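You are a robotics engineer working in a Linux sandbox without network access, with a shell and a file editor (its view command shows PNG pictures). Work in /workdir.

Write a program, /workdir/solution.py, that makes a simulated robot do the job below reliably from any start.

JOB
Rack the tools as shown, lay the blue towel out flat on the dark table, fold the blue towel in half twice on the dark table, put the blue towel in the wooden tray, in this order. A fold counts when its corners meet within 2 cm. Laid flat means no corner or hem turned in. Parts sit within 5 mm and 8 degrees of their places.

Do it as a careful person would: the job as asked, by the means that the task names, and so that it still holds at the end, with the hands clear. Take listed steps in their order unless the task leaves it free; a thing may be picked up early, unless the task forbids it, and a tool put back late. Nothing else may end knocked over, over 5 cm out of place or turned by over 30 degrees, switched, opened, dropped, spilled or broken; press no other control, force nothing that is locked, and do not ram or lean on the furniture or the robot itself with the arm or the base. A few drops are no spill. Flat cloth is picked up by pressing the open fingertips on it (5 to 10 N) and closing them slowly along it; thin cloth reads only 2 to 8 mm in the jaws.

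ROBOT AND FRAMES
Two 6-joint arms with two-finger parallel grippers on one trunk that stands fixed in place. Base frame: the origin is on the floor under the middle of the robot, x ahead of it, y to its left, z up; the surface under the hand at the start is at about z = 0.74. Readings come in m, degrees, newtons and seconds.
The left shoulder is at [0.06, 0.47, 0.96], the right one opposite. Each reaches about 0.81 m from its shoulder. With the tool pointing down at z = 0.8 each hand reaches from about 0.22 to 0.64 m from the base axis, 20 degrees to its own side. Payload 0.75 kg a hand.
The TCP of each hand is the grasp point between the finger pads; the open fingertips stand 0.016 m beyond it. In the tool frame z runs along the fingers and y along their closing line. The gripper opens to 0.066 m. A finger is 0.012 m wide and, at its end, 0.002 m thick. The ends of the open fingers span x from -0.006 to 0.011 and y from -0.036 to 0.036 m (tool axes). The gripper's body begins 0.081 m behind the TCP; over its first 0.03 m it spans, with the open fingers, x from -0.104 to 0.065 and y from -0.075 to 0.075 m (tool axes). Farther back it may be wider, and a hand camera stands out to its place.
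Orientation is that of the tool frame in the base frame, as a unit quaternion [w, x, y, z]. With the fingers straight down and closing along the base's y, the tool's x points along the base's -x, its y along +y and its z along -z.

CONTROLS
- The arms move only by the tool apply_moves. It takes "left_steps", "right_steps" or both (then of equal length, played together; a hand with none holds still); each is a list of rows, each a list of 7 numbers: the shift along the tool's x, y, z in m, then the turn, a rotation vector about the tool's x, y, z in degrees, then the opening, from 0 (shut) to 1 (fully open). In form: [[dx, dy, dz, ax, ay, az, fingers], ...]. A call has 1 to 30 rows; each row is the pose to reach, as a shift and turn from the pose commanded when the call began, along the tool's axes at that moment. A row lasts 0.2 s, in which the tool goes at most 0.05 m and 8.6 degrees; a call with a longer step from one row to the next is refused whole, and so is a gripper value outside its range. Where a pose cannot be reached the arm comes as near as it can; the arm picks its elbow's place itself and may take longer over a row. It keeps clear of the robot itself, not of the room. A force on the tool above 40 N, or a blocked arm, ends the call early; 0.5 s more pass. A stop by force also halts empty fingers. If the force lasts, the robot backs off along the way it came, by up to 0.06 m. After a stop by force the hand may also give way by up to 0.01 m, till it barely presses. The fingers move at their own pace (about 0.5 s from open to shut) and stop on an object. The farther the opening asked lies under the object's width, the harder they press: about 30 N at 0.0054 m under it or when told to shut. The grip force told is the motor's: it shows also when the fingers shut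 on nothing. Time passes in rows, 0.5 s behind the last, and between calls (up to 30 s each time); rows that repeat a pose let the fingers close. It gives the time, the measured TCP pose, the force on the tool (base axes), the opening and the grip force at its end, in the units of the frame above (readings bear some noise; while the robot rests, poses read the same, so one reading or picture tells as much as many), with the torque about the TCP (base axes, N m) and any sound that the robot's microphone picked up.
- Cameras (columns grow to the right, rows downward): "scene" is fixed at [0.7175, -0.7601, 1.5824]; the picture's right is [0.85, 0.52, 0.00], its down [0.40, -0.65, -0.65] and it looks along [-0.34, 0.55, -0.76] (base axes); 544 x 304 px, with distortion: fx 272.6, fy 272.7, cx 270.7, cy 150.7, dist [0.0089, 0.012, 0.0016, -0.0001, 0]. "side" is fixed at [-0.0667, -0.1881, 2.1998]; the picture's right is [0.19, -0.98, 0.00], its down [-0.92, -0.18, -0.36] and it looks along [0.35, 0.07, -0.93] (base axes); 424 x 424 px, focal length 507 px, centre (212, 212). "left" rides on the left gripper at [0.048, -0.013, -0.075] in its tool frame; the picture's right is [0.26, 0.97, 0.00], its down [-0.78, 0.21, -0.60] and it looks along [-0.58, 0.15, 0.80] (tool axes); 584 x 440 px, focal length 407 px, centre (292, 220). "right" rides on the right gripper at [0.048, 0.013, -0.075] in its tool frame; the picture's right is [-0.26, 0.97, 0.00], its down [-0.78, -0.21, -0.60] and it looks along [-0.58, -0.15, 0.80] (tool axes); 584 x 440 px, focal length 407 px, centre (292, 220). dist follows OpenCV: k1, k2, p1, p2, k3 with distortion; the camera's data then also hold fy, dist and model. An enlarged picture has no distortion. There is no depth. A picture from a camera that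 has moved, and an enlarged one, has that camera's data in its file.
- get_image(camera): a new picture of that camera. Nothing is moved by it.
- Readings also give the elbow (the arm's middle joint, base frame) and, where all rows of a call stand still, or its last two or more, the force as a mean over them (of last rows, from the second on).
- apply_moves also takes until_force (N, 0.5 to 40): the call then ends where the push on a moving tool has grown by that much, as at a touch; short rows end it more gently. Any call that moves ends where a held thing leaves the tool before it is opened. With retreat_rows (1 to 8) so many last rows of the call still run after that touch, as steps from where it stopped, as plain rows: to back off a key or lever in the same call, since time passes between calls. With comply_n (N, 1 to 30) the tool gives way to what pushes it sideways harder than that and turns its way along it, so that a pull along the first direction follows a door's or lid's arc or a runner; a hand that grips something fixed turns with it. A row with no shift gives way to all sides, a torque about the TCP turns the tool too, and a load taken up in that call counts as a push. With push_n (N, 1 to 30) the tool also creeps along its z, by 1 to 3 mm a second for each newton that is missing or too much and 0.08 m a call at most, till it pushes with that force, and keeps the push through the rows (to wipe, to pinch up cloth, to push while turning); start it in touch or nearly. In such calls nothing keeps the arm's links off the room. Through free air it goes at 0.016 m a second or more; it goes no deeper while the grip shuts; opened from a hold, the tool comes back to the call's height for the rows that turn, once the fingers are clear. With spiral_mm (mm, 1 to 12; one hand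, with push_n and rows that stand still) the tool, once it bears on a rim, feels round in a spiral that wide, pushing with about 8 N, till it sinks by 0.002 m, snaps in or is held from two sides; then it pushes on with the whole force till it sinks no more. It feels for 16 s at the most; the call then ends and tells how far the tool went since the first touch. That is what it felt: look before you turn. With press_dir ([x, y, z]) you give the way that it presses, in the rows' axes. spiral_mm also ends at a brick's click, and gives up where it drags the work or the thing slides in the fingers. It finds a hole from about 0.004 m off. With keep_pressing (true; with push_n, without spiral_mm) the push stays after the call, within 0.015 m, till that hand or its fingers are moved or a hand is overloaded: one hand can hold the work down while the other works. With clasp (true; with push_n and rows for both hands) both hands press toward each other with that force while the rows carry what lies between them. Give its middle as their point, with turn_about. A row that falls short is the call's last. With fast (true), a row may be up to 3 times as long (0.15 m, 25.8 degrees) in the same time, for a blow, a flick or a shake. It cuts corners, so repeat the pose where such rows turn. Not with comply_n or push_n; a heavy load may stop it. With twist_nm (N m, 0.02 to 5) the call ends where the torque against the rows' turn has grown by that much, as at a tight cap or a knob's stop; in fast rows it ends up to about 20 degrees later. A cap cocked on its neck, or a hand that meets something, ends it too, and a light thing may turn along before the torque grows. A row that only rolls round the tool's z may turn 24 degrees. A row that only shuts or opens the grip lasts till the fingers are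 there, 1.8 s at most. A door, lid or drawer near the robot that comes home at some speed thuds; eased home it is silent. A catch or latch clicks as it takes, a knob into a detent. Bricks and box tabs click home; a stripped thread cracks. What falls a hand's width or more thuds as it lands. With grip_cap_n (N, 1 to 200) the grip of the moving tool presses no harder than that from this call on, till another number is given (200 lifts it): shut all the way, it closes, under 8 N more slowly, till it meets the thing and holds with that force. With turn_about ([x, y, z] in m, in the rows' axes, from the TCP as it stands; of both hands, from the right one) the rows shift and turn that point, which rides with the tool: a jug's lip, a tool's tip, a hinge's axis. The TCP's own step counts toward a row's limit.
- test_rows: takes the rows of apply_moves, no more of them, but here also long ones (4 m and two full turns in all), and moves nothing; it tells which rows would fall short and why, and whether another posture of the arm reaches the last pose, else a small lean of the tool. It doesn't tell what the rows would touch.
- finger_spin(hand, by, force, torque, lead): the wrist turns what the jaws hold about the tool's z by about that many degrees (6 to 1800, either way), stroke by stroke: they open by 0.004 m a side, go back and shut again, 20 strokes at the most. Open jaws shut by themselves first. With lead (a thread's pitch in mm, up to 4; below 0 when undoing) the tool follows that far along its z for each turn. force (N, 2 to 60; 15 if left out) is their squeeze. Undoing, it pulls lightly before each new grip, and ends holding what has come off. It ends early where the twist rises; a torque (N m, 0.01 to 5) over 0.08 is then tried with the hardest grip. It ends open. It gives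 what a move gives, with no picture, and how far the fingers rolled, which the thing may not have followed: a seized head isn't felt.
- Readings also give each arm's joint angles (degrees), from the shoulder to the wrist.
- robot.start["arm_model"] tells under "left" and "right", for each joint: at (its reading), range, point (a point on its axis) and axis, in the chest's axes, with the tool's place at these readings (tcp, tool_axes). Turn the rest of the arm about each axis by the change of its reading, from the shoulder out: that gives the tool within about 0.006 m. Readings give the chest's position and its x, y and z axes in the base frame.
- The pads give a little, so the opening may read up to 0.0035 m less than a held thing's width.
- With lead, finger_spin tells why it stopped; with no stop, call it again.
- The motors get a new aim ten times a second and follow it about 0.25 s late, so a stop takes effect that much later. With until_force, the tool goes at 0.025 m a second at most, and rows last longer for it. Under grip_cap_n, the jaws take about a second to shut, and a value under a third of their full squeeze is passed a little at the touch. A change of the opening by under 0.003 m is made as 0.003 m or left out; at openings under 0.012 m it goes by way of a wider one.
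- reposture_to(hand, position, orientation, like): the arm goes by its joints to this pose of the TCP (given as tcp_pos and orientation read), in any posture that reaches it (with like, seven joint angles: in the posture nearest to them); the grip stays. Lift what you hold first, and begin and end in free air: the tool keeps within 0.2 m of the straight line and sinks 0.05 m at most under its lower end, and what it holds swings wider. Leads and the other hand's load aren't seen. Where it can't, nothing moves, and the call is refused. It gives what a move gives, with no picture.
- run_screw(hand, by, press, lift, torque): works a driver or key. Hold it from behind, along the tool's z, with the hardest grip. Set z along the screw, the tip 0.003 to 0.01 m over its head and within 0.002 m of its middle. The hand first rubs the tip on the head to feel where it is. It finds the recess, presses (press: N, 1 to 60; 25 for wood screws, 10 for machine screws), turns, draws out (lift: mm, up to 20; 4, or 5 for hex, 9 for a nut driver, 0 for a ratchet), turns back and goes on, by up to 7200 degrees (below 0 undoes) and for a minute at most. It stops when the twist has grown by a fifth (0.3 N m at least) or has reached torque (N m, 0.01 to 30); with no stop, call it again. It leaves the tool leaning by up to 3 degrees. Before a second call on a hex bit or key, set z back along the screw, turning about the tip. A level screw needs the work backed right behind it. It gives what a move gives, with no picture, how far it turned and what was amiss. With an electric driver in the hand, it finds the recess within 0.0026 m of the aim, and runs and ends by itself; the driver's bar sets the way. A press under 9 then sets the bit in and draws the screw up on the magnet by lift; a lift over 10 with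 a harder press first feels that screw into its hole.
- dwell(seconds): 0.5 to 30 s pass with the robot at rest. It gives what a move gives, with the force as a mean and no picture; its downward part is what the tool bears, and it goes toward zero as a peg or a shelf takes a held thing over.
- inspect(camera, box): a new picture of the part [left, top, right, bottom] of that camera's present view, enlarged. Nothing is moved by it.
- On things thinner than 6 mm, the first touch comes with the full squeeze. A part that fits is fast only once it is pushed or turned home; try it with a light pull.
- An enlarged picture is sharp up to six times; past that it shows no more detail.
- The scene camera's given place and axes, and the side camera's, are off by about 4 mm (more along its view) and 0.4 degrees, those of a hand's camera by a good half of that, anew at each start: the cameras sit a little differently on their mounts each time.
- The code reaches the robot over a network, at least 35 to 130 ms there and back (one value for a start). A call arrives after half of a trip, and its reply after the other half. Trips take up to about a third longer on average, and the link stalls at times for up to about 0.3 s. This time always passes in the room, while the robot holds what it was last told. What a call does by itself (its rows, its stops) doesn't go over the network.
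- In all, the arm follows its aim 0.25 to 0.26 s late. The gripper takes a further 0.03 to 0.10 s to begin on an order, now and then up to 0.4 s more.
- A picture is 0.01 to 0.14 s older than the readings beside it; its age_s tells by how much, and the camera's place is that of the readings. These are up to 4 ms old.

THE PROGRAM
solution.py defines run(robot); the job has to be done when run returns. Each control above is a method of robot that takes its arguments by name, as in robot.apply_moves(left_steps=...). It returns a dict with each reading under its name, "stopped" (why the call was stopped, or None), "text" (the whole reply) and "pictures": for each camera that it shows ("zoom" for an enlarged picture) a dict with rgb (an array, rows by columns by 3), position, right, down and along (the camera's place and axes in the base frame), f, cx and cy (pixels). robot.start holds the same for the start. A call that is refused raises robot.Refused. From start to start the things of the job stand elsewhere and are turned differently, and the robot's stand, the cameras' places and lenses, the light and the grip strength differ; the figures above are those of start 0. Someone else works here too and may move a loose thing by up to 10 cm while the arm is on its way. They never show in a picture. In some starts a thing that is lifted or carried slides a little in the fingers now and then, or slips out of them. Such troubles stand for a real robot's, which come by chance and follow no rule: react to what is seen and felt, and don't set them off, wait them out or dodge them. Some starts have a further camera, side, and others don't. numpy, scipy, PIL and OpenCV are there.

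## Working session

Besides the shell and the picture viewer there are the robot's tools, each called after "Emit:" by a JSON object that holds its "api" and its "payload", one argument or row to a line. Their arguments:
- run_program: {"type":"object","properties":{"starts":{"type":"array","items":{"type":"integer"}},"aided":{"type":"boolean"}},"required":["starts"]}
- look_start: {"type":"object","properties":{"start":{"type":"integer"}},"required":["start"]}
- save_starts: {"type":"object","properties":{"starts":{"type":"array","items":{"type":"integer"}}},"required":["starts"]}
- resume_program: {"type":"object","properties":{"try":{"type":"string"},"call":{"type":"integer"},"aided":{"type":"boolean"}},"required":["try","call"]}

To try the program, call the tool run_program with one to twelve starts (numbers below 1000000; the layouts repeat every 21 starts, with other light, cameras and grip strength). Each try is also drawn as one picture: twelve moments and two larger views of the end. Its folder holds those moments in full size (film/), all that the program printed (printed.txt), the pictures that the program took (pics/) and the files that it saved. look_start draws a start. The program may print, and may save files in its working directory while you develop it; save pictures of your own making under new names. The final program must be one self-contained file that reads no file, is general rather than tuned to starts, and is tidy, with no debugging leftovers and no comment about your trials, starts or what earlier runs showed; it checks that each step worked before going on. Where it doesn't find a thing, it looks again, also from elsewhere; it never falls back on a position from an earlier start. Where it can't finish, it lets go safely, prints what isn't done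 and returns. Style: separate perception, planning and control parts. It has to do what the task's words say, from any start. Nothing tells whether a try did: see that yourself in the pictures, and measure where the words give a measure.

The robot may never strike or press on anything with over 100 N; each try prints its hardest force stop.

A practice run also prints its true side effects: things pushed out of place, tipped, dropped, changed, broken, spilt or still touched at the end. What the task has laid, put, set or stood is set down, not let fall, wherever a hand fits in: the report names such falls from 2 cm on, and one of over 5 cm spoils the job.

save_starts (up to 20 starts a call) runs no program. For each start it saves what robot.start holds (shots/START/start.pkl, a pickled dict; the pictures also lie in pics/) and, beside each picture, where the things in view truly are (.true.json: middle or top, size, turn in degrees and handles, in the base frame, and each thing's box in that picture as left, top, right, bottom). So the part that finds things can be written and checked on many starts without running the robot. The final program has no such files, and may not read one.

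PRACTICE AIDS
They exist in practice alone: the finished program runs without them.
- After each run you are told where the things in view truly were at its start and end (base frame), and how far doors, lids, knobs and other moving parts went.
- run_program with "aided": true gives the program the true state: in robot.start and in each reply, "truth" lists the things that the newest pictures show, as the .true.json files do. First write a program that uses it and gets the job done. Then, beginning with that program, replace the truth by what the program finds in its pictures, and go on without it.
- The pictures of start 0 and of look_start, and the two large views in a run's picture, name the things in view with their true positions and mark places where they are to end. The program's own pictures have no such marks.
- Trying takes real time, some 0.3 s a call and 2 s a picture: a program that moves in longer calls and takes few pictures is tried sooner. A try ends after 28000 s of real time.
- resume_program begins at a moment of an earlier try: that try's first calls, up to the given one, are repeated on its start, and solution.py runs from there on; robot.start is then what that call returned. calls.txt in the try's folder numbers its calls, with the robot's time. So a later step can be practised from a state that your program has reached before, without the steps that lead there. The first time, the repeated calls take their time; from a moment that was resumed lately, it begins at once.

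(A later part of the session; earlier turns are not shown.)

```bash
cd /workdir; for s in 119 120 121 122 123; do echo "=== $s"; grep -E "FAIL|MAP|FLAT|STAGE|gaps|ridge|scooped|LOST|no hold|no pinch|DONE|Trace|spot" runs/070_start$s/o.txt | cut -c1-105; done
```

```text
=== 119
[371 391s] spot [0.405 0.1  ]
[375 396s] MAP 2 share 0.222 misfit 0.0533 un 17.29 [0.2235 0.1534] [np.float64(3.2), np.float64(1.3), np
[375 396s] STAGE 0 0 [0.2235 0.1534] misfit 0.1555 D01 100 D23 155 D03 140 D12 120 max 228
[431 503s] MAP 3 share 0.511 misfit 0.1098 un 10.86 [0.4065 0.218 ] [np.float64(2.4), np.float64(0.4), np
[481 582s] MAP 4 share 0.955 misfit 0.0363 un 2.34 [0.3762 0.2795] [np.float64(0.3), np.float64(0.3), np.
[499 612s] MAP 4 share 0.970 misfit 0.0221 un 1.42 [0.377  0.2873] [np.float64(0.3), np.float64(0.4), np.
[548 692s] MAP 4 share 0.982 misfit 0.0076 un 0.49 [0.3791 0.2787] [np.float64(0.2), np.float64(0.4), np.
[548 692s] FLAT
[561 704s] gaps [np.float64(0.05250000000000005), np.float64(0.048000000000000036)]
[582 736s] MAP 3 share 0.503 misfit 0.0131 un 11.05 [0.378  0.1538] [np.float64(0.4), np.float64(0.4), np
[582 736s] STAGE 2 2 [0.378  0.1538] misfit 0.0131 D01 6 D23 5 D03 375 D12 376 max 379
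[604 771s] ridge left 1.9/11 right 2.2/17 [326 257 742] [330 260 741] [306 -59 741] [302 -35 741] open 0.
[612 782s] ridge left 1.9/12 right 2.9/18 [334 250 742] [337 254 741] [301 -44 741] [297 -15 742] open 0.
[620 792s] ridge left 1.9/12 right 0.6/0 [344 240 743] [348 246 741] [301 -42 741] [299 -14 742] open 0.4
[632 808s] MAP 2 share 0.409 misfit 0.0267 un 13.14 [0.3162 0.1649] [np.float64(0.6), np.float64(1.3), np
[632 808s] STAGE 2 0 [0.3162 0.1649] misfit 0.0628 D01 7 D23 28 D03 257 D12 291 max 291
[663 858s] MAP 2 share 0.117 misfit 0.0257 un 19.62 [0.1437 0.1099] [np.float64(2.6), np.float64(2.4), np
[699 932s] LOST
[708 947s] MAP 3 share 0.243 misfit 0.0890 un 16.83 [0.2752 0.1444] [np.float64(2.2), np.float64(1.2), np
[800 1120s] MAP 3 share 0.505 misfit 0.0713 un 11.01 [0.4012 0.1836] [np.float64(2.9), np.float64(1.9), n
[847 1191s] MAP 4 share 0.965 misfit 0.0293 un 1.89 [0.3866 0.2772] [np.float64(0.4), np.float64(0.3), np
=== 120
[277 317s] spot [0.415 0.   ]
[281 323s] MAP 2 share 0.275 misfit 0.0748 un 16.10 [0.2217 0.1835] [np.float64(0.6), np.float64(2.2), np
[281 323s] STAGE 0 0 [0.2217 0.1835] misfit 0.1573 D01 76 D23 215 D03 182 D12 57 max 248
[324 407s] MAP 2 share 0.584 misfit 0.0436 un 9.24 [0.3683 0.2087] [np.float64(1.2), np.float64(0.3), np.
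[370 479s] MAP 3 share 0.991 misfit 0.0096 un 0.62 [0.3815 0.2815] [np.float64(0.3), np.float64(0.4), np.
[370 479s] FLAT
[382 491s] gaps [np.float64(0.05150000000000004), np.float64(0.047000000000000035)]
[403 524s] MAP 3 share 0.500 misfit 0.0112 un 11.11 [0.3797 0.1487] [np.float64(0.4), np.float64(0.6), np
[403 524s] STAGE 2 2 [0.3797 0.1487] misfit 0.0112 D01 6 D23 6 D03 373 D12 374 max 375
[424 560s] ridge left 3.8/14 right 4.1/18 [288 146 741] [286 144 746] [ 300 -138  742] [ 311 -151  741] o
[445 599s] MAP 2 share 0.284 misfit 0.0337 un 15.90 [0.2096 0.1681] [np.float64(1.4), np.float64(0.8), np
[445 599s] STAGE 3 0 [0.2096 0.1681] misfit 0.0337 D01 3 D23 31 D03 58 D12 30 max 60
[534 777s] MAP 3 share 0.586 misfit 0.1626 un 10.49 [0.3583 0.2616] [np.float64(0.2), np.float64(1.6), np
[580 849s] MAP 3 share 0.979 misfit 0.0095 un 0.61 [0.3786 0.282 ] [np.float64(0.3), np.float64(0.2), np.
[580 849s] FLAT
[593 862s] gaps [np.float64(0.048500000000000036), np.float64(0.047000000000000035)]
[614 895s] MAP 3 share 0.503 misfit 0.0139 un 11.05 [0.3792 0.1538] [np.float64(0.3), np.float64(0.3), np
[614 895s] STAGE 2 2 [0.3792 0.1538] misfit 0.0139 D01 5 D23 3 D03 376 D12 377 max 377
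[634 930s] ridge left 6.9/15 right 3.5/17 [ 303 -154  747] [ 307 -154  741] [310 151 741] [307 151 743] o
[656 972s] MAP 2 share 0.269 misfit 0.0184 un 16.25 [0.2006 0.1562] [np.float64(0.6), np.float64(0.3), np
[656 972s] STAGE 3 3 [0.2006 0.1562] misfit 0.0184 D01 15 D23 6 D03 9 D12 1 max 15
[675 996s] scooped 0.004 20.8 [314  25 741] [279  -2 743] [279   0 742] [283   4 741] open 0.26 D01 44 D2
[691 1028s] MAP 3 share 0.274 misfit 0.0291 un 16.13 [0.2014 0.1647] [np.float64(0.7), np.float64(1.0), n
[691 1028s] STAGE 4 0 [0.2014 0.1647] misfit 0.0291 D01 53 D23 2 D03 51 D12 8 max 53
[781 1214s] MAP 3 share 0.569 misfit 0.1339 un 9.58 [0.4381 0.2291] [np.float64(3.4), np.float64(1.1), np
=== 121
[287 320s] spot [ 0.415 -0.1  ]
[291 328s] MAP 2 share 0.209 misfit 0.0487 un 17.57 [0.2034 0.1401] [np.float64(2.9), np.float64(1.0), np
[291 328s] STAGE 0 0 [0.2034 0.1401] misfit 0.1756 D01 113 D23 200 D03 94 D12 53 max 203
[337 419s] MAP 2 share 0.494 misfit 0.0527 un 11.25 [0.3723 0.1726] [np.float64(0.7), np.float64(1.6), np
[370 467s] MAP 2 share 0.489 misfit 0.0478 un 11.35 [0.3756 0.1621] [np.float64(0.7), np.float64(1.1), np
[398 515s] MAP 2 share 0.197 misfit 0.0379 un 17.85 [0.171  0.1674] [np.float64(1.2), np.float64(1.9), np
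[400 518s] spot [ 0.415 -0.1  ]
[469 649s] MAP 3 share 0.508 misfit 0.1446 un 10.94 [0.378 0.243] [np.float64(3.3), np.float64(0.4), np.f
[517 746s] MAP 3 share 0.483 misfit 0.1299 un 11.50 [0.3951 0.2368] [np.float64(2.1), np.float64(3.4), np
[560 828s] MAP 2 share 0.443 misfit 0.1109 un 12.38 [0.375  0.1983] [np.float64(1.6), np.float64(2.2), np
[613 909s] MAP 3 share 0.959 misfit 0.0304 un 1.96 [0.377  0.2808] [np.float64(0.3), np.float64(0.5), np.
[629 932s] MAP 3 share 0.977 misfit 0.0255 un 1.65 [0.378  0.2805] [np.float64(0.3), np.float64(0.6), np.
[674 1003s] MAP 3 share 0.992 misfit 0.0107 un 0.69 [0.3806 0.2847] [np.float64(0.8), np.float64(0.3), np
[674 1003s] FLAT
[686 1017s] gaps [np.float64(0.04900000000000004), np.float64(0.05300000000000004)]
[707 1050s] MAP 3 share 0.501 misfit 0.0101 un 11.09 [0.381 0.147] [np.float64(0.2), np.float64(0.4), np.
[707 1050s] STAGE 2 2 [0.381 0.147] misfit 0.0101 D01 10 D23 16 D03 373 D12 370 max 374
[728 1084s] ridge left 4.4/15 right 3.7/16 [ 319 -245  741] [ 320 -244  748] [315  42 755] [311  43 741] 
[749 1122s] MAP 2 share 0.259 misfit 0.0133 un 16.47 [0.2094 0.1441] [np.float64(1.4), np.float64(0.3), n
[749 1122s] STAGE 3 0 [0.2094 0.1441] misfit 0.0184 D01 12 D23 16 D03 4 D12 17 max 17
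=== 122
[267 299s] spot [0.415 0.   ]
[271 305s] MAP 2 share 0.210 misfit 0.0563 un 17.56 [0.2092 0.1477] [np.float64(1.1), np.float64(0.6), np
[271 305s] STAGE 0 0 [0.2092 0.1477] misfit 0.1698 D01 111 D23 195 D03 130 D12 31 max 218
[317 390s] MAP 3 share 0.611 misfit 0.1608 un 10.37 [0.3555 0.2842] [np.float64(1.8), np.float64(0.3), np
[362 460s] MAP 3 share 0.955 misfit 0.0153 un 0.99 [0.3718 0.2852] [np.float64(0.8), np.float64(0.3), np.
[362 460s] FLAT
[374 472s] gaps [np.float64(0.03900000000000003), np.float64(0.047500000000000035)]
[388 498s] MAP 3 share 0.931 misfit 0.0220 un 1.53 [0.375  0.2779] [np.float64(0.4), np.float64(0.3), np.
[388 498s] STAGE 1 0 [0.375  0.2779] misfit 0.1349 D01 240 D23 269 D03 363 D12 369 max 449
[404 524s] MAP 3 share 0.971 misfit 0.0117 un 0.76 [0.3772 0.2789] [np.float64(0.3), np.float64(0.3), np.
[404 524s] FLAT
[416 536s] gaps [np.float64(0.050000000000000044), np.float64(0.046000000000000034)]
[437 567s] MAP 3 share 0.498 misfit 0.0091 un 11.17 [0.378 0.147] [np.float64(0.3), np.float64(0.3), np.f
[437 567s] STAGE 2 2 [0.378 0.147] misfit 0.0091 D01 7 D23 6 D03 371 D12 373 max 377
[457 600s] ridge left 2.8/16 right 5.0/17 [314 168 745] [318 164 741] [ 323 -156  741] [ 320 -150  743] o
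[477 635s] MAP 2 share 0.254 misfit 0.0169 un 16.58 [0.1983 0.1423] [np.float64(0.4), np.float64(0.2), np
[477 635s] STAGE 3 3 [0.1983 0.1423] misfit 0.0169 D01 10 D23 21 D03 20 D12 3 max 21
[495 655s] scooped 0.0064 25.4 [ 288 -160  748] [ 284 -153  742] [ 283 -151  741] [ 298 -165  741] open 0
[509 679s] MAP 2 share 0.246 misfit 0.0259 un 16.76 [0.1942 0.1473] [np.float64(0.5), np.float64(1.1), np
[509 679s] STAGE 4 0 [0.1942 0.1473] misfit 0.0259 D01 18 D23 2 D03 13 D12 4 max 18
[592 847s] MAP 3 share 0.530 misfit 0.0961 un 10.44 [0.4006 0.2348] [np.float64(3.5), np.float64(2.1), np
[638 918s] MAP 3 share 0.961 misfit 0.0261 un 1.68 [0.3771 0.2783] [np.float64(0.4), np.float64(0.4), np.
[683 985s] MAP 3 share 0.964 misfit 0.0271 un 1.75 [0.3791 0.2784] [np.float64(0.3), np.float64(0.3), np.
[728 1054s] MAP 3 share 0.972 misfit 0.0223 un 1.44 [0.378 0.279] [np.float64(0.3), np.float64(0.4), np.f
[773 1124s] MAP 3 share 0.976 misfit 0.0223 un 1.44 [0.3781 0.2792] [np.float64(0.4), np.float64(0.3), np
[818 1194s] MAP 3 share 0.983 misfit 0.0227 un 1.47 [0.3789 0.2806] [np.float64(0.3), np.float64(0.5), np
=== 123
[280 308s] spot [ 0.415 -0.01 ]
[284 314s] MAP 2 share 0.241 misfit 0.0440 un 16.87 [0.2275 0.1468] [np.float64(0.6), np.float64(1.4), np
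[284 314s] STAGE 0 0 [0.2275 0.1468] misfit 0.1515 D01 109 D23 217 D03 141 D12 49 max 241
[332 404s] MAP 3 share 0.595 misfit 0.1309 un 9.01 [0.3866 0.2667] [np.float64(0.2), np.float64(2.1), np.
[422 591s] MAP 4 share 0.538 misfit 0.1316 un 10.27 [0.4151 0.2357] [np.float64(2.4), np.float64(2.5), np
[469 667s] MAP 3 share 0.980 misfit 0.0144 un 0.93 [0.3789 0.2797] [np.float64(0.6), np.float64(0.4), np.
[469 667s] FLAT
[482 681s] gaps [np.float64(0.046000000000000034), np.float64(0.04900000000000004)]
[503 712s] MAP 3 share 0.494 misfit 0.0093 un 11.24 [0.3753 0.1461] [np.float64(0.5), np.float64(0.4), np
[503 712s] STAGE 2 2 [0.3753 0.1461] misfit 0.0093 D01 11 D23 34 D03 362 D12 374 max 374
[523 750s] ridge left 0.0/0 right 3.1/16 [ 336 -175  742] [ 338 -186  741] [341 158 742] [362 147 760] op
[531 760s] ridge left 0.0/26 right 3.1/17 [ 325 -153  743] [ 323 -158  741] [363 166 742] [384 153 760] o
[539 770s] ridge left 0.0/0 right 3.1/16 [ 329 -152  743] [ 327 -157  741] [369 162 742] [389 149 760] op
[551 787s] MAP 2 share 0.421 misfit 0.0111 un 12.86 [0.3255 0.1496] [np.float64(0.3), np.float64(0.4), np
[551 787s] STAGE 2 0 [0.3255 0.1496] misfit 0.0535 D01 6 D23 29 D03 305 D12 320 max 320
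[581 839s] MAP 2 share 0.175 misfit 0.0573 un 18.34 [0.2076 0.1248] [np.float64(2.2), np.float64(1.1), np
[694 1070s] MAP 3 share 0.404 misfit 0.0732 un 13.24 [0.39   0.1575] [np.float64(2.8), np.float64(2.9), n
[722 1122s] MAP 2 share 0.146 misfit 0.0602 un 18.99 [0.1837 0.1405] [np.float64(2.1), np.float64(1.9), n
[751 1179s] MAP 3 share 0.280 misfit 0.0611 un 16.00 [0.2278 0.1738] [np.float64(0.6), np.float64(1.7), n
```

```bash
cd /workdir; for s in 112 118; do echo "=== $s"; grep -vE "seek|again|pressed|miss " runs/070_start$s/o.txt | awk '/RACKED/{p=1} p' | sed 's/np.float64//g' | cut -c1-190 | head -60; done
```

```text
=== 112
[258 300s] RACKED [-1.7 -2. ] foot 0.748 tilt 0 [-1.7 -2. ] foot 0.838 tilt 0 [-1.7 -2. ] foot 0.872 tilt 0 [0.1 1.2] foot 0.748 tilt 0 [-1.1  3. ] foot 0.748 tilt 0 [-0.3 -1.4] foot 0.779 t
[260 304s] spot [ 0.405 -0.055]
[264 310s] MAP 2 share 0.183 misfit 0.0520 un 18.16 [0.2288 0.132 ] [(2.4), (2.9), (2.7), (1.3), (0.9)] [ 707 -349  742] [ 746 -250  752] [ 662 -241  781] [ 595 -405  741] open 0.19
[264 310s] STAGE 0 0 [0.2288 0.132 ] misfit 0.1502 D01 107 D23 182 D03 125 D12 89 max 217
[271 324s] pinched right 2.3/31
[280 345s] tip Corner(place=array([ 0.4454, -0.0285]), inward=array([ 0.4134, -0.9105]), long_edge=array([ 0.9334, -0.3589]), flaw=(0.4898480496015637)) 0.2743717802898018 [402 -98 769] [453
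[290 364s] pinched right 2.3/17
[299 385s] tip Corner(place=array([ 0.359 , -0.0022]), inward=array([ 0.513 , -0.8584]), long_edge=array([ 0.949 , -0.3153]), flaw=(0.5642506108392655)) 0.35584574389887363 [ 596 -180  741] 
[305 396s] pinched left 11.3/14
[309 402s] stretch 0.3244825293123523 0.01344585724271491 0.33005432045375643
[314 413s] hung [ 225 -196  848] [ 228 -244  956] [175  19 788] [213 119 972] open 0.28
[316 416s] dipped [ 223 -194  748] [ 226 -243  855] [170  20 691] [213 118 876] open 0.27
[320 422s] down [ 377 -189  741] [ 485 -263  741] [298  29 741] [493 123 741] open 0.56 [array([503., 105.]), array([ 498., -220.])]
[329 437s] MAP 3 share 0.581 misfit 0.1068 un 9.32 [0.3754 0.2527] [(0.6), (0.3), (2.5), (1.9), (1.8), (2.2)] [ 377 -189  741] [ 491 -272  741] [298  29 741] [492 124 741] open 0.58
[329 437s] hems [((0.35698502167878876), [(array([0.2955, 0.0293]), (0.26783298646841125)), (array([ 0.4865, -0.2722]), (0.6223475115055231))]), ((0.36125643954950387), [(array([0.2955, 0.02
[335 451s] pinched left 2.3/30 right 4.6/16
[340 456s] stretch 0.29651937187940464 0.0044061794663740605 0.3001281707342418
[342 459s] hung 0.51 [ 444 -213  929] [ 499 -224  958] [503 113 964] [491  78 764] open 0.2
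[344 464s] edge [ 240 -184  740] [ 216 -228  744] [223 111 742] [448  65 741] open 0.56 [array([225.,  94., 762.]), array([ 225., -204.,  764.])]
[349 471s] far left [0.428 0.063] [ 241 -183  736] [ 215 -229  743] [259  75 653] [430  68 741] open 0.5
[368 499s] MAP 3 share 0.015 misfit 0.0149 un 21.89 [0.0781 0.0263] [(3.8), (74.4)] [ 306 -113   24] [203   9  56] [319 181   1] [299 104  26] open 0.25
[368 499s] TROUBLE the towel is out of reach ['fold_and_store', 'spread', 'lay_doubled', 'hold_two_points', 'pick_heap']
[374 507s] MAP 3 share 0.016 misfit 0.0164 un 21.86 [0.0842 0.0274] [(3.1), (15.2), (15.9)] [ 306 -113   24] [203   9  56] [319 181   1] [299 104  26] open 0.25
[374 507s] TROUBLE the towel is out of reach ['fold_and_store', 'spread', 'lay_doubled', 'hold_two_points', 'pick_heap']
[380 515s] MAP 3 share 0.017 misfit 0.0158 un 21.85 [0.083 0.027] [(2.9), (21.9), (12.2)] [ 306 -113   24] [203   9  56] [319 181   1] [299 104  26] open 0.25
[380 515s] TROUBLE the towel is out of reach ['fold_and_store', 'spread', 'lay_doubled', 'hold_two_points', 'pick_heap']
[386 523s] MAP 3 share 0.016 misfit 0.0158 un 21.86 [0.0827 0.0261] [(3.0), (27.3)] [ 306 -113   24] [203   9  56] [319 181   1] [299 104  26] open 0.25
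[386 523s] TROUBLE the towel is out of reach ['fold_and_store', 'spread', 'lay_doubled', 'hold_two_points', 'pick_heap']
[392 531s] MAP 3 share 0.017 misfit 0.0161 un 21.85 [0.0837 0.0272] [(3.0), (11.7)] [ 306 -113   24] [203   9  56] [319 181   1] [299 104  26] open 0.25
[392 531s] TROUBLE the towel is out of reach ['fold_and_store', 'spread', 'lay_doubled', 'hold_two_points', 'pick_heap']
[398 539s] MAP 3 share 0.017 misfit 0.0156 un 21.86 [0.0822 0.027 ] [(3.0), (17.9)] [ 306 -113   24] [203   9  56] [319 181   1] [299 104  26] open 0.25
[398 539s] TROUBLE the towel is out of reach ['fold_and_store', 'spread', 'lay_doubled', 'hold_two_points', 'pick_heap']
[404 547s] MAP 3 share 0.016 misfit 0.0170 un 21.86 [0.0826 0.0274] [(3.1), (65.0), (30.7)] [ 306 -113   24] [203   9  56] [319 181   1] [299 104  26] open 0.25
[404 547s] TROUBLE the towel is out of reach ['fold_and_store', 'spread', 'lay_doubled', 'hold_two_points', 'pick_heap']
[410 555s] MAP 3 share 0.016 misfit 0.0164 un 21.87 [0.0823 0.0265] [(3.2), (58.0)] [ 306 -113   24] [203   9  56] [319 181   1] [299 104  26] open 0.25
[410 555s] TROUBLE the towel is out of reach ['fold_and_store', 'spread', 'lay_doubled', 'hold_two_points', 'pick_heap']
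[416 564s] MAP 3 share 0.016 misfit 0.0161 un 21.87 [0.0826 0.0259] [(3.1), (33.9)] [ 306 -113   24] [203   9  56] [319 181   1] [299 104  26] open 0.25
[416 564s] TROUBLE the towel is out of reach ['fold_and_store', 'spread', 'lay_doubled', 'hold_two_points', 'pick_heap']
[422 572s] MAP 3 share 0.016 misfit 0.0167 un 21.87 [0.0827 0.0263] [(3.1), (65.5)] [ 306 -113   24] [203   9  56] [319 181   1] [299 104  26] open 0.25
[422 572s] TROUBLE the towel is out of reach ['fold_and_store', 'spread', 'lay_doubled', 'hold_two_points', 'pick_heap']
[428 580s] MAP 3 share 0.016 misfit 0.0181 un 21.87 [0.0825 0.027 ] [(3.1), (40.1)] [ 306 -113   24] [203   9  56] [319 181   1] [299 104  26] open 0.25
[428 580s] TROUBLE the towel is out of reach ['fold_and_store', 'spread', 'lay_doubled', 'hold_two_points', 'pick_heap']
[434 588s] MAP 3 share 0.015 misfit 0.0156 un 21.88 [0.0811 0.0248] [(3.1), (29.9)] [ 306 -113   24] [203   9  56] [319 181   1] [299 104  26] open 0.25
[434 588s] TROUBLE the towel is out of reach ['fold_and_store', 'spread', 'lay_doubled', 'hold_two_points', 'pick_heap']
[440 596s] MAP 3 share 0.016 misfit 0.0160 un 21.87 [0.0812 0.0262] [(3.1), (30.4)] [ 306 -113   24] [203   9  56] [319 181   1] [299 104  26] open 0.25
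[440 596s] TROUBLE the towel is out of reach ['fold_and_store', 'spread', 'lay_doubled', 'hold_two_points', 'pick_heap']
[446 604s] MAP 3 share 0.016 misfit 0.0172 un 21.87 [0.0828 0.026 ] [(3.0), (27.1), (13.3)] [ 306 -113   24] [203   9  56] [319 181   1] [299 104  26] open 0.25
[446 604s] TROUBLE the towel is out of reach ['fold_and_store', 'spread', 'lay_doubled', 'hold_two_points', 'pick_heap']
[452 612s] MAP 3 share 0.015 misfit 0.0166 un 21.88 [0.0797 0.0269] [(3.1), (50.8)] [ 306 -113   24] [203   9  56] [319 181   1] [299 104  26] open 0.25
[452 612s] TROUBLE the towel is out of reach ['fold_and_store', 'spread', 'lay_doubled', 'hold_two_points', 'pick_heap']
[458 620s] MAP 3 share 0.016 misfit 0.0160 un 21.87 [0.0799 0.0274] [(3.1), (60.5), (29.4)] [ 306 -113   24] [203   9  56] [319 181   1] [299 104  26] open 0.25
[458 620s] TROUBLE the towel is out of reach ['fold_and_store', 'spread', 'lay_doubled', 'hold_two_points', 'pick_heap']
[464 628s] MAP 3 share 0.016 misfit 0.0156 un 21.87 [0.0813 0.0272] [(3.2), (45.9), (27.7)] [ 306 -113   24] [203   9  56] [319 181   1] [299 104  26] open 0.25
[464 628s] TROUBLE the towel is out of reach ['fold_and_store', 'spread', 'lay_doubled', 'hold_two_points', 'pick_heap']
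[470 637s] MAP 3 share 0.016 misfit 0.0162 un 21.87 [0.0823 0.026 ] [(3.1), (16.0)] [ 306 -113   24] [203   9  56] [319 181   1] [299 104  26] open 0.25
[470 637s] TROUBLE the towel is out of reach ['fold_and_store', 'spread', 'lay_doubled', 'hold_two_points', 'pick_heap']
[476 645s] MAP 3 share 0.016 misfit 0.0167 un 21.87 [0.0811 0.0263] [(3.0), (19.8)] [ 306 -113   24] [203   9  56] [319 181   1] [299 104  26] open 0.25
[476 645s] TROUBLE the towel is out of reach ['fold_and_store', 'spread', 'lay_doubled', 'hold_two_points', 'pick_heap']
[482 653s] MAP 3 share 0.016 misfit 0.0163 un 21.88 [0.0809 0.027 ] [(3.1), (153.0)] [ 306 -113   24] [203   9  56] [319 181   1] [299 104  26] open 0.25
[482 653s] TROUBLE the towel is out of reach ['fold_and_store', 'spread', 'lay_doubled', 'hold_two_points', 'pick_heap']
=== 118
[318 427s] RACKED [2.2 1.8] foot 0.748 tilt 0 [2.2 1.8] foot 0.838 tilt 0 [2.2 1.8] foot 0.872 tilt 0 [-17.   15.9] foot 0.772 tilt 0 [ 2.3 -0.7] foot 0.748 tilt 0 [3.5 2. ] foot 0.779 tilt 
[320 431s] spot [ 0.405 -0.115]
[324 438s] MAP 2 share 0.168 misfit 0.0582 un 18.48 [0.2001 0.1341] [(2.0), (5.0), (1.0), (2.2)] [ 640 -542  743] [ 710 -460  758] [ 700 -489  769] [ 534 -547  741] open 0.18
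[324 438s] STAGE 0 0 [0.2001 0.1341] misfit 0.1789 D01 109 D23 178 D03 106 D12 33 max 197
[331 455s] pinched right 10.6/14
[342 479s] tip Corner(place=array([0.4325, 0.0105]), inward=array([ 0.4518, -0.8921]), long_edge=array([ 0.7586, -0.6515]), flaw=(3.6009971265565275)) 0.3028272515542997 [396 -80 741] [434  
[352 498s] pinched right 3.3/16
[361 519s] tip Corner(place=array([ 0.317 , -0.0675]), inward=array([ 0.9411, -0.3381]), long_edge=array([0.9721, 0.2346]), flaw=(2.3810774118487594)) 0.3592722378259089 [ 597 -130  741] [ 6
[367 529s] pinched left 3.4/28
[371 534s] stretch 0.3194856770892731 0.00872352428487766 0.33005432045375643
[376 546s] hung [ 269 -214  893] [ 219 -310 1012] [250 -21 876] [220  65 990] open 0.26
[378 548s] dipped [ 269 -209  792] [ 218 -309  908] [255 -16 779] [217  66 894] open 0.26
[382 554s] down [ 434 -206  741] [ 510 -307  758] [434  -9 741] [505  65 756] open 0.29 [array([497.,  41.]), array([ 500., -276.])]
[392 578s] MAP 3 share 0.314 misfit 0.0482 un 15.24 [0.405  0.1306] [(2.3), (2.0), (0.4), (1.9), (1.5), (1.5)] [ 434 -206  741] [ 501 -321  745] [434  -9 741] [500  87 741] open 0.33
[392 578s] hems [((0.3198446843989168), [(array([ 0.4269, -0.0118]), (0.4184891717517146)), (array([ 0.4602, -0.3314]), 2.0)]), ((0.2881380717925581), [(array([ 0.4269, -0.0118]), (0.4184891
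[398 590s] pinched left 11.1/13 right 12.9/14
[404 596s] hung 0.5 [ 515 -249  848] [ 505 -334  920] [515  -2 764] [508  75 981] open 0.22
[406 600s] edge [ 370 -250  752] [ 292 -311  775] [445  -8 741] [236  70 766] open 0.55 [array([226.,  43., 762.]), array([ 226., -272.,  762.])]
[411 606s] far left [ 0.4385 -0.0135] [ 369 -251  753] [ 292 -311  775] [445  -8 741] [248  70 737] open 0.56
[432 639s] MAP 4 share 0.574 misfit 0.0954 un 9.48 [0.3745 0.2287] [(1.2), (2.3), (0.3), (2.3)] [ 365 -251  751] [ 282 -317  775] [446  -9 741] [238  80 730] open 0.6
[432 639s] no pinch plan
[440 656s] MAP 4 share 0.572 misfit 0.0955 un 9.50 [0.3778 0.2288] [(1.2), (2.2), (0.3), (2.3)] [ 365 -251  751] [ 282 -317  775] [446  -9 741] [238  80 730] open 0.6
[440 656s] hems [((0.32949336454136113), [(array([ 0.4397, -0.0127]), (0.3258118231295418)), (array([ 0.3069, -0.3143]), 2.0)])]
[446 667s] pinched left 2.4/30 right 3.2/20
[451 672s] stretch 0.27990025808385793 0.021362704303796276 0.2940067582796082
[452 673s] stretch 0.2818018439796428 0.0019015858957848741 0.2940067582796082
[454 676s] hung 0.5 [ 475 -209 1009] [ 533 -258  942] [516  50 966] [462  15 761] open 0.23
[456 681s] edge [ 226 -255  762] [ 269 -259  768] [242  48 748] [409  16 741] open 0.42 [array([225.,  26., 760.]), array([ 225., -253.,  765.])]
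[461 687s] far left [0.4115 0.006 ] [ 226 -257  762] [ 270 -263  766] [183  21 689] [403  15 741] open 0.46
[479 712s] MAP 3 share 0.025 misfit 0.0165 un 21.67 [0.09   0.0405] [] [309 -16  14] [229 -15   9] [337 147   6] [406 -35   1] open 0.33
[479 712s] TROUBLE the towel is out of reach ['fold_and_store', 'spread', 'lay_doubled', 'hold_two_points', 'pick_heap']
[484 718s] MAP 3 share 0.025 misfit 0.0154 un 21.66 [0.09   0.0405] [] [309 -16  14] [229 -15   9] [337 147   6] [406 -35   1] open 0.33
[484 718s] TROUBLE the towel is out of reach ['fold_and_store', 'spread', 'lay_doubled', 'hold_two_points', 'pick_heap']
[489 724s] MAP 3 share 0.025 misfit 0.0150 un 21.66 [0.0915 0.0405] [] [309 -16  14] [229 -15   9] [337 147   6] [406 -35   1] open 0.33
[489 724s] TROUBLE the towel is out of reach ['fold_and_store', 'spread', 'lay_doubled', 'hold_two_points', 'pick_heap']
[494 731s] MAP 3 share 0.025 misfit 0.0157 un 21.66 [0.09   0.0405] [] [309 -16  14] [229 -15   9] [337 147   6] [406 -35   1] open 0.33
[494 731s] TROUBLE the towel is out of reach ['fold_and_store', 'spread', 'lay_doubled', 'hold_two_points', 'pick_heap']
[499 738s] MAP 3 share 0.026 misfit 0.0150 un 21.65 [0.09   0.0405] [] [309 -16  14] [229 -15   9] [337 147   6] [406 -35   1] open 0.33
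[499 738s] TROUBLE the towel is out of reach ['fold_and_store', 'spread', 'lay_doubled', 'hold_two_points', 'pick_heap']
[504 744s] MAP 3 share 0.025 misfit 0.0150 un 21.66 [0.09   0.0405] [] [309 -16  14] [229 -15   9] [337 147   6] [406 -35   1] open 0.33
[504 744s] TROUBLE the towel is out of reach ['fold_and_store', 'spread', 'lay_doubled', 'hold_two_points', 'pick_heap']
[509 751s] MAP 3 share 0.026 misfit 0.0151 un 21.66 [0.09   0.0405] [] [309 -16  14] [229 -15   9] [337 147   6] [406 -35   1] open 0.33
[509 751s] TROUBLE the towel is out of reach ['fold_and_store', 'spread', 'lay_doubled', 'hold_two_points', 'pick_heap']
[514 757s] MAP 3 share 0.026 misfit 0.0142 un 21.65 [0.09  0.039] [] [309 -16  14] [229 -15   9] [337 147   6] [406 -35   1] open 0.33
[514 757s] TROUBLE the towel is out of reach ['fold_and_store', 'spread', 'lay_doubled', 'hold_two_points', 'pick_heap']
[519 764s] MAP 3 share 0.025 misfit 0.0142 un 21.66 [0.09  0.039] [] [309 -16  14] [229 -15   9] [337 147   6] [406 -35   1] open 0.33
[519 764s] TROUBLE the towel is out of reach ['fold_and_store', 'spread', 'lay_doubled', 'hold_two_points', 'pick_heap']
[524 770s] MAP 3 share 0.026 misfit 0.0150 un 21.65 [0.09   0.0405] [(4.8)] [309 -16  14] [229 -15   9] [337 147   6] [406 -35   1] open 0.33
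[524 770s] TROUBLE the towel is out of reach ['fold_and_store', 'spread', 'lay_doubled', 'hold_two_points', 'pick_heap']
[529 776s] MAP 3 share 0.025 misfit 0.0142 un 21.66 [0.09  0.039] [] [309 -16  14] [229 -15   9] [337 147   6] [406 -35   1] open 0.33
[529 776s] TROUBLE the towel is out of reach ['fold_and_store', 'spread', 'lay_doubled', 'hold_two_points', 'pick_heap']
[534 783s] MAP 3 share 0.026 misfit 0.0150 un 21.65 [0.0915 0.0405] [(4.3)] [309 -16  14] [229 -15   9] [337 147   6] [406 -35   1] open 0.33
[534 783s] TROUBLE the towel is out of reach ['fold_and_store', 'spread', 'lay_doubled', 'hold_two_points', 'pick_heap']
[539 790s] MAP 3 share 0.025 misfit 0.0157 un 21.66 [0.09   0.0405] [] [309 -16  14] [229 -15   9] [337 147   6] [406 -35   1] open 0.33
[539 790s] TROUBLE the towel is out of reach ['fold_and_store', 'spread', 'lay_doubled', 'hold_two_points', 'pick_heap']
[544 797s] MAP 3 share 0.025 misfit 0.0150 un 21.66 [0.09  0.039] [] [309 -16  14] [229 -15   9] [337 147   6] [406 -35   1] open 0.33
[544 797s] TROUBLE the towel is out of reach ['fold_and_store', 'spread', 'lay_doubled', 'hold_two_points', 'pick_heap']
[549 803s] MAP 3 share 0.025 misfit 0.0154 un 21.66 [0.09   0.0405] [] [309 -16  14] [229 -15   9] [337 147   6] [406 -35   1] open 0.33
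[549 803s] TROUBLE the towel is out of reach ['fold_and_store', 'spread', 'lay_doubled', 'hold_two_points', 'pick_heap']
[554 810s] MAP 3 share 0.026 misfit 0.0154 un 21.65 [0.09   0.0405] [] [309 -16  14] [229 -15   9] [337 147   6] [406 -35   1] open 0.33
```

```bash
cd /workdir; cat tools/story.py | head -50; cat tools/sh.py | head -40; cat tools/top.py | head -40
```

```text
import sys,re,glob
# story.py run [starts]: one line a start
for d in sorted(glob.glob('/workdir/runs/%s_start*'%sys.argv[1]),key=lambda d:int(d.split('start')[1])):
    s=d.split('start')[1]
    if sys.argv[2:] and s not in sys.argv[2:]: continue
    out=[];last=''
    for l in open(d+'/o.txt'):
        m=re.match(r'\[(\d+) (\d+)s\] (.*)',l)
        if not m: continue
        n,t,x=m.groups()
        if x.startswith('MAP'): f=x.split();last='%s:%.0f'%(n,float(f[3])*100)+('/%s'%f[7] if float(f[3])>.88 else '');out.append(last)
        elif x.startswith('STAGE'):
            f=re.sub(r'[\[\]]',' ',x).split()
            if f[1]!='0': out.append('<%s>%s %.0fx%.0f %s>'%(f[1],f[2],float(f[3])*1e3,float(f[4])*1e3,'%s,%s'%(f[6],f[8]) if f[1]=='2' else 'max'+f[-1]))
        elif x.startswith('tip'): out.append('t')
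        elif x.startswith('hung 0'): out.append('H')
        elif x.startswith(('FLAT','DONE')): out.append(x.split()[0]+'@'+t)
        elif x.startswith(('LOST','TROUBLE','REFUSED','no pinch','no hold','Traceback','SLIP','FAIL')): out.append(x[:14].upper().replace(' ','_'))
        elif x.startswith('== RACK'): out.append(x.split()[2][:3])
    print(s,' '.join(out))
import sys
from lib import *
# usage: sh.py cols scale run:calls,... ...
cols=int(sys.argv[1]);sc=float(sys.argv[2]);ims=[];lab=[]
for a in sys.argv[3:]:
    run,calls=a.split(':');L,M,V=allviews(run,('left','right','scene','side'));S=[]
    for c in calls.split(','):
        if '-' in c: a,b=c.split('-');S+=range(int(a),int(b or 9999)+1)
        else: S.append(int(c))
    for c in S:
        if c not in V: continue
        v=V[c];im=v.rgb.copy();t=tr(v,'blue towel');hand=v.cam in HANDS
        im=up(im) if hand else im[:,:,::-1].copy()
        if t and not os.environ.get('NOT'):
            for k,p in enumerate(t['own_corners']):
                q,d=v.project(np.array(p))
                if d<=0.01: continue
                q=np.array(v.size)-1-q if hand else q;q=tuple(int(x) for x in q);cv2.circle(im,q,4,(0,0,255),1);cv2.putText(im,str(k),(q[0]+5,q[1]),0,.5,(0,0,255),1)
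        ims.append(im);lab.append(f"{run.split('start')[1]}:{c} {v.cam}")
mont(ims,'/workdir/view/a.png',cols,sc,lab)
import sys
from lib import *
# top.py cols step radius run:calls
cols=int(sys.argv[1]);step=float(sys.argv[2]);rad=float(sys.argv[3]);ims=[];lab=[]
for a in sys.argv[4:]:
    run,calls=a.split(':');L,M,V=allviews(run)
    for g in calls.split(','):
        if g[0]=='m':
            k=int([l for l in open('/workdir/runs/%s/o.txt'%run) if l.startswith('[%s '%g[1:]) and 'MAP' in l][0].split()[3]);vs=[V[c] for c in sorted(V) if c<=int(g[1:])][-k:]
        elif '-' in g: a,b=g.split('-');vs=[V[c] for c in range(int(a),int(b or 9999)+1) if c in V]
        else: vs=[V[int(c)] for c in g.split('+')]
        t=[tr(v,'blue towel') for v in vs if tr(v,'blue towel')];t=t[-1] if t else None
        ch=Chart.around(t['centre'] if t else TowelMap(vs).centre,rad,step);P=ch.places();best=np.zeros(ch.shape);im=np.zeros(ch.shape+(3,),np.uint8)
        for k,v in enumerate(vs):
            w=v.coverage(ch,.742,.4)/(.1+length(P-v.pose.p[:2]));m=w>best;im[m]=v.flatten(v.rgb,ch,.742)[m];best=np.maximum(best,w)
        im=up(im)
        for k,p in enumerate(t['own_corners'] if t else []):
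            q=tuple(int(x) for x in (np.array(ch.shape)-1-ch.cell(np.array(p)))[::-1]);cv2.circle(im,q,3,(0,0,255),1);cv2.putText(im,f'{k}:{(p[2]-.74)*1e3:.0f}',(q[0]+5,q[1]),0,.4,(0,0,255),1)
        ims.append(im);lab.append(f"{run.split('start')[1]}:{g}")
mont(ims,'/workdir/view/a.png',cols,1,lab)
```

```bash
cd /workdir; for s in 113 114 115 116 117 120 122; do echo "=== $s"; grep -E "packet edge|scooped|tray \[|tray 0|STAGE [34]" runs/070_start$s/o.txt | sed 's/np.float64//g' | cut -c1-170; done; grep -n "TURN_UP\|PACKET_\|TRAY_PATH" src/h_towel_plan.py; sed -n '/^def packet_pose/,/^def [a-z]*_x/p' src/h_towel_plan.py | head -50
```

```text
=== 113
[516 706s] STAGE 3 3 [0.1939 0.151 ] misfit 0.0107 D01 4 D23 16 D03 19 D12 7 max 23
[521 715s] packet edge [ 0.4894 -0.0802] -0.002528319582343102 13
[535 730s] scooped 0.0035 20.3 [ 310 -165  745] [ 306 -163  743] [ 310 -169  742] [ 325 -175  741] open 0.24 D01 5 D23 16 D03 18 D12 7 max 23
[539 738s] tray 0.0032 [325   4 807] [327   1 802] [324  -5 800] [323 -24 804] open 0.07 D01 6 D23 19 D03 28 D12 7 max 28
[542 745s] tray [ 323 -257  752] [ 324 -255  750] [ 319 -257  749] [ 317 -261  747] open 0.23 D01 3 D23 5 D03 9 D12 5 max 10
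[553 761s] STAGE 4 4 [0.1905 0.144 ] misfit 0.0075 D01 5 D23 6 D03 9 D12 5 max 10
=== 114
[284 329s] again tray 0.92
[516 726s] STAGE 3 3 [0.2035 0.1445] misfit 0.0164 D01 5 D23 19 D03 8 D12 16 max 19
[518 729s] again tray 0.9
[521 735s] packet edge [ 0.483 -0.096] -0.0028984364867210392 11
[535 751s] scooped 0.0068 22.5 [323  20 744] [326  20 749] [336  27 741] [323  13 742] open 0.23 D01 6 D23 19 D03 7 D12 15 max 19
[539 759s] tray 0.0035 [ 434 -146  808] [ 414 -133  808] [ 440 -160  808] [ 429 -157  807] open 0.07 D01 24 D23 11 D03 12 D12 37 max 37
[542 766s] tray [ 449 -405  750] [ 436 -403  755] [ 455 -408  747] [ 443 -405  748] open 0.2 D01 14 D23 12 D03 6 D12 21 max 21
[551 780s] again tray 0.89
[551 780s] STAGE 4 4 [0.1867 0.1409] misfit 0.0075 D01 14 D23 12 D03 6 D12 21 max 21
=== 115
[555 792s] STAGE 3 3 [0.2    0.1513] misfit 0.0138 D01 8 D23 11 D03 11 D12 5 max 16
[560 801s] packet edge [ 0.4766 -0.0792] -0.0015156236290931706 11
[574 816s] scooped 0.0 7.5 [292   3 744] [291  -5 743] [294  -1 743] [302   7 741] open 0.26 D01 8 D23 11 D03 11 D12 5 max 16
[582 830s] STAGE 3 3 [0.1928 0.1451] misfit 0.0064 D01 8 D23 11 D03 10 D12 5 max 16
[587 839s] packet edge [ 0.4859 -0.0738] -0.0021787104010581974 13
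[601 854s] scooped 0.0033 20.4 [304   7 746] [286  -5 743] [289  -1 743] [296   7 741] open 0.25 D01 22 D23 11 D03 9 D12 5 max 22
[605 861s] tray 0.003 [453 -46 803] [434 -42 778] [442 -59 777] [439 -62 774] open 0.08 D01 32 D23 5 D03 36 D12 19 max 36
[608 868s] tray [ 469 -288  747] [ 445 -262  750] [ 460 -271  749] [ 456 -270  747] open 0.25 D01 36 D23 5 D03 22 D12 18 max 36
[617 881s] STAGE 4 4 [0.1934 0.146 ] misfit 0.0235 D01 37 D23 4 D03 23 D12 17 max 37
=== 116
[268 329s] again tray 0.98
[588 894s] STAGE 3 3 [0.2009 0.1523] misfit 0.0157 D01 9 D23 10 D03 15 D12 2 max 15
[590 896s] again tray 0.98
[593 903s] packet edge [ 0.4762 -0.0825] -0.0010791015625000004 11
[608 924s] scooped 0.0043 11.4 [286  12 741] [279   6 745] [279   4 746] [294   4 755] open 0.24 D01 10 D23 17 D03 18 D12 2 max 18
[612 933s] tray 0.0033 [ 441 -128  777] [ 435 -110  777] [ 429 -112  775] [450 -88 808] open 0.07 D01 19 D23 46 D03 51 D12 7 max 51
[615 940s] tray [ 441 -338  747] [ 435 -337  761] [ 423 -332  758] [ 446 -362  762] open 0.24 D01 15 D23 38 D03 29 D12 13 max 38
[624 955s] again tray 0.96
[624 955s] STAGE 4 4 [0.1951 0.1448] misfit 0.0119 D01 14 D23 38 D03 29 D12 14 max 38
=== 117
[353 428s] again tray 0.91
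[603 862s] STAGE 3 3 [0.2022 0.1496] misfit 0.0131 D01 12 D23 12 D03 16 D12 3 max 16
[605 865s] again tray 0.91
[608 871s] packet edge [ 0.4752 -0.0796] -0.0010422360897064213 11
[622 887s] scooped 0.003 20.2 [290   8 741] [283   0 743] [280   0 745] [295   2 754] open 0.25 D01 11 D23 18 D03 15 D12 4 max 18
[626 896s] tray 0.0033 [ 427 -157  776] [ 425 -151  780] [ 415 -146  777] [ 447 -139  810] open 0.08 D01 7 D23 46 D03 43 D12 12 max 46
[629 902s] tray [ 436 -354  748] [ 432 -354  750] [ 425 -349  751] [ 452 -384  757] open 0.25 D01 4 D23 45 D03 35 D12 9 max 45
[638 914s] again tray 0.89
[638 914s] STAGE 4 4 [0.201 0.156] misfit 0.0195 D01 5 D23 44 D03 35 D12 8 max 44
=== 120
[445 599s] STAGE 3 0 [0.2096 0.1681] misfit 0.0337 D01 3 D23 31 D03 58 D12 30 max 60
[656 972s] STAGE 3 3 [0.2006 0.1562] misfit 0.0184 D01 15 D23 6 D03 9 D12 1 max 15
[661 980s] packet edge [ 0.479  -0.0881] 0.00039355598390102345 11
[675 996s] scooped 0.004 20.8 [314  25 741] [279  -2 743] [279   0 742] [283   4 741] open 0.26 D01 44 D23 6 D03 37 D12 2 max 44
[679 1003s] tray 0.0033 [456  27 831] [420  -2 787] [431 -15 786] [425 -17 781] open 0.07 D01 64 D23 8 D03 73 D12 17 max 73
[682 1010s] tray [ 468 -269  764] [ 436 -229  749] [ 444 -230  748] [ 442 -229  747] open 0.27 D01 53 D23 2 D03 51 D12 8 max 53
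[691 1028s] STAGE 4 0 [0.2014 0.1647] misfit 0.0291 D01 53 D23 2 D03 51 D12 8 max 53
=== 122
[477 635s] STAGE 3 3 [0.1983 0.1423] misfit 0.0169 D01 10 D23 21 D03 20 D12 3 max 21
[481 641s] packet edge [ 0.471  -0.0912] -0.002218749821186066 11
[495 655s] scooped 0.0064 25.4 [ 288 -160  748] [ 284 -153  742] [ 283 -151  741] [ 298 -165  741] open 0.23 D01 10 D23 21 D03 13 D12 2 max 21
[499 663s] tray 0.0032 [356 -36 820] [370 -43 812] [366 -53 811] [364 -57 810] open 0.07 D01 18 D23 5 D03 25 D12 11 max 25
[502 670s] tray [ 318 -292  753] [ 334 -285  749] [ 331 -287  749] [ 329 -286  747] open 0.21 D01 18 D23 3 D03 14 D12 4 max 18
[509 679s] STAGE 4 0 [0.1942 0.1473] misfit 0.0259 D01 18 D23 2 D03 13 D12 4 max 18
6:PACKET_LEAN = 11.0  # of the hand that turns up the second fold, toward its outer finger
8:TURN_UP = ((0.007, 0.0, 0.066), (-0.007, -0.001, 0.048), (-0.021, 0.018, 0.040), (-0.032, 0.028, 0.040), (-0.027, 0.003, 0.048), (-0.034, 0.006, 0.014))
9:PACKET_READING = (0.00275, 0.0095)  # of jaws that hold all layers of the folded towel by their faces
13:TRAY_PATH = ((-0.32, 0.225), (-0.16, 0.18), (-0.09, 0.16), (-0.03, 0.11), (0.025, 0.055), (0.062, 0.028))
14:CLOTH_SQUEEZE, PACKET_SQUEEZE = 15.0, 20.0
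125:    return tool_at(at_height(edge + (outside - opening / 2) * outward, floor + height + opening / 2 * np.sin(np.radians(PACKET_LEAN))), axes)
130:    lean = turn(2, bearing(outward)) @ turn(1, PACKET_LEAN) @ turn(2, -bearing(outward))
131:    for pinch in pinch_choices(planner, edge + (TURN_UP[0][0] - MAX_OPENING / 2) * outward, -outward, slack=0.0, other=False):
133:        postures, ease = zip(*(planner.usable(packet_pose(axes, edge, outward, CLOTH_Z, *station)) for station in TURN_UP))
def packet_pose(axes, edge, outward, floor, outside, height, opening):
    """The tool's pose at one station of its way round the folded towel's edge; the fingers' lean is taken into account."""
    return tool_at(at_height(edge + (outside - opening / 2) * outward, floor + height + opening / 2 * np.sin(np.radians(PACKET_LEAN))), axes)


def plan_packet_grip(planner, edge, outward):
    """A leaning Pinch across this edge from which the hand can go all the way round it; None if there is none."""
    lean = turn(2, bearing(outward)) @ turn(1, PACKET_LEAN) @ turn(2, -bearing(outward))
    for pinch in pinch_choices(planner, edge + (TURN_UP[0][0] - MAX_OPENING / 2) * outward, -outward, slack=0.0, other=False):
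        axes = lean @ planner.model.forward(pinch.posture).R
        postures, ease = zip(*(planner.usable(packet_pose(axes, edge, outward, CLOTH_Z, *station)) for station in TURN_UP))
        if min(ease) > 3.0:
            return {planner.arm.hand: pinch._replace(posture=postures[0])}
    return None


def hold_choices(planner, place, yaw, like, slack, upright, roll):
    """Postures with the fingertips at the place, at about this yaw and much like the posture given.

    If upright, both tips are level. The wrist rolls no farther than so much, since a full turn would twist the cloth.
    """
    axes = planner.model.forward(like).R
    pointing = turn(2, upright * (yaw - yaw_of(axes))) @ axes[:, 2]
    off, toward, angle = options(np.linspace(-slack, slack, 7), (0.0, 180.0) if upright else np.arange(-80.0, 81.0, 20.0), np.arange(0.0, 100.0, 6.0))
    poses = tool_at(place, tipped(yaw + off, toward + (yaw + off if upright else planner.model.heading(place)), angle))
    cost = np.abs(off) / 15 + angle / 40 + length(poses.R[:, :, 2] - pointing) * 2.0
    cost[np.abs(planner.model.inverse(poses)[:, 5] - like[5]) > roll] = np.inf
    return planner.ranked(poses, cost, gap=0.005, most=60, touch_table=True, other=False)


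def plan_holds(planners, places, yaws, like, upright=False):
    """Postures in which the hands hold the cloth at these places, much like the postures given."""
    for gap, *how in ((0.024, 10.0, upright, 220.0), (0.016, 10.0, False, 220.0), (0.012, 60.0, False, 220.0), (0.012, 60.0, False, 360.0)):
        found = choose_together(planners, {hand: hold_choices(planners[hand], places[hand], yaw, like[hand], *how) for hand, yaw in yaws.items()}, gap)
        if found is not None:
            return {hand: choice.posture for hand, choice in found.items()}
    note("no hold", places, yaws)  #DEV
    raise Trouble("the arms cannot hold the towel there")


def carrying_paths(planners, starts, goals, splits=2):
    """Paths for the hands that hold the cloth. The distance between two hands changes evenly, and the arms keep apart."""
    models = {hand: planners[hand].model for hand in goals}
    paths = {hand: models[hand].glide(starts[hand], goal) for hand, goal in goals.items()}
    if len(goals) == 1:
        return paths
    t, half = np.linspace(0.0, 1.0, PATH_POINTS)[:, None], PATH_POINTS // 2
    tools = {hand: models[hand].forward(paths[hand]) for hand in HANDS}
    left, right = (tools[hand].p + tools[hand].R @ FINGERTIP for hand in HANDS)
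    span = unit(left - right) * ((1 - t) * length(left[0] - right[0]) + t * length(left[-1] - right[-1]))
```

```bash
cd /workdir/tools; rm -f ../view/a.png; NOT=1 python3 sh.py 4 0.62 070_start115:597-601 070_start116:604-608 070_start117:618-622 070_start120:671-675 2>&1 | tail -3
```

```text
(no output)
```

View /workdir/view/a.png

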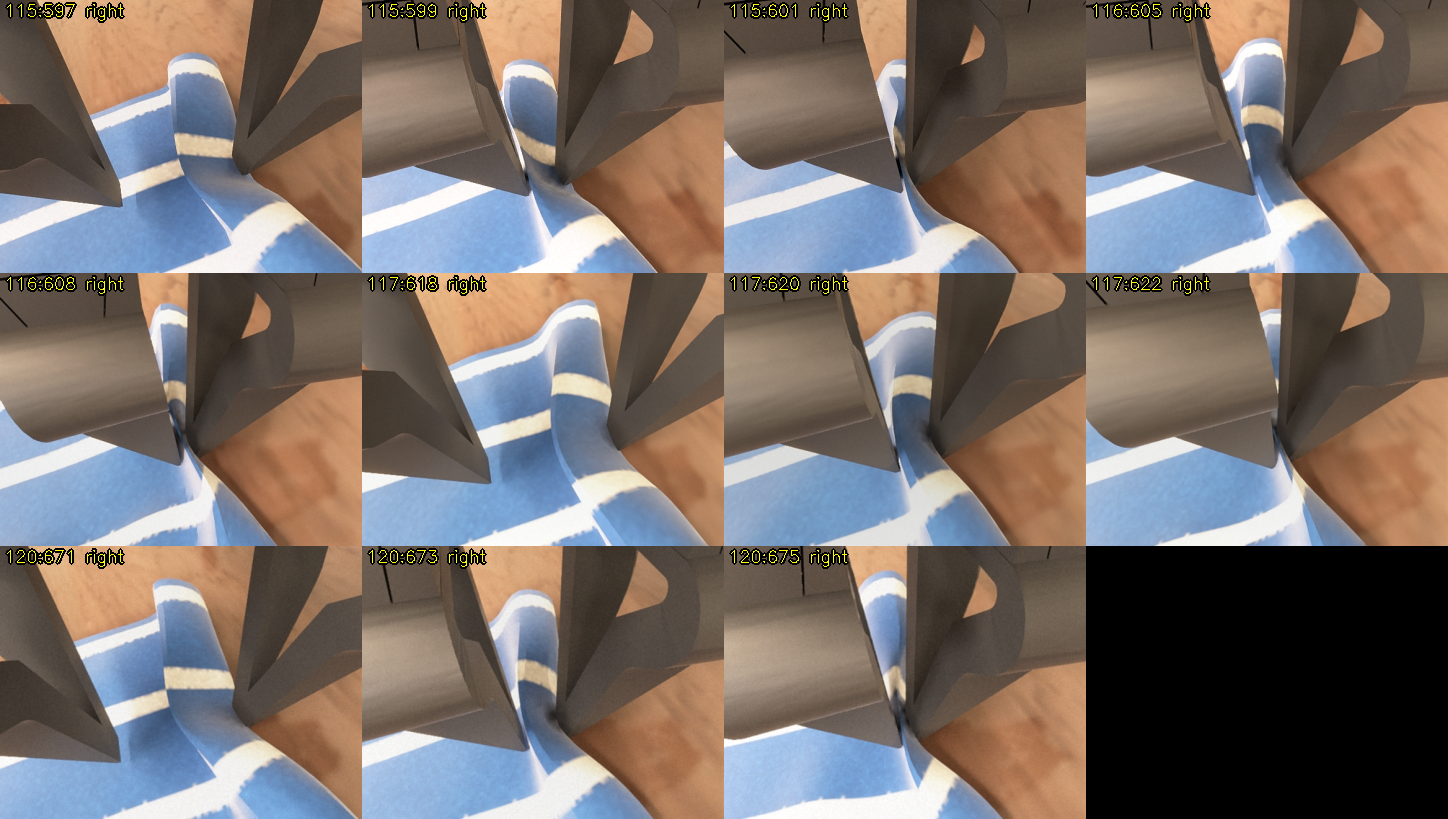

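```bash
cd /workdir/tools; rm -f ../view/a.png; python3 top.py 6 0.001 0.125 070_start115:m582,m615 070_start116:m545,m588,m622 070_start117:m559,m603,m636 070_start120:m445,m656,m691 070_start121:m749 070_start122:m477,m509 070_start114:m516,m549 070_start113:m516,m551 2>&1 | tail -3
```

```text
(no output)
```

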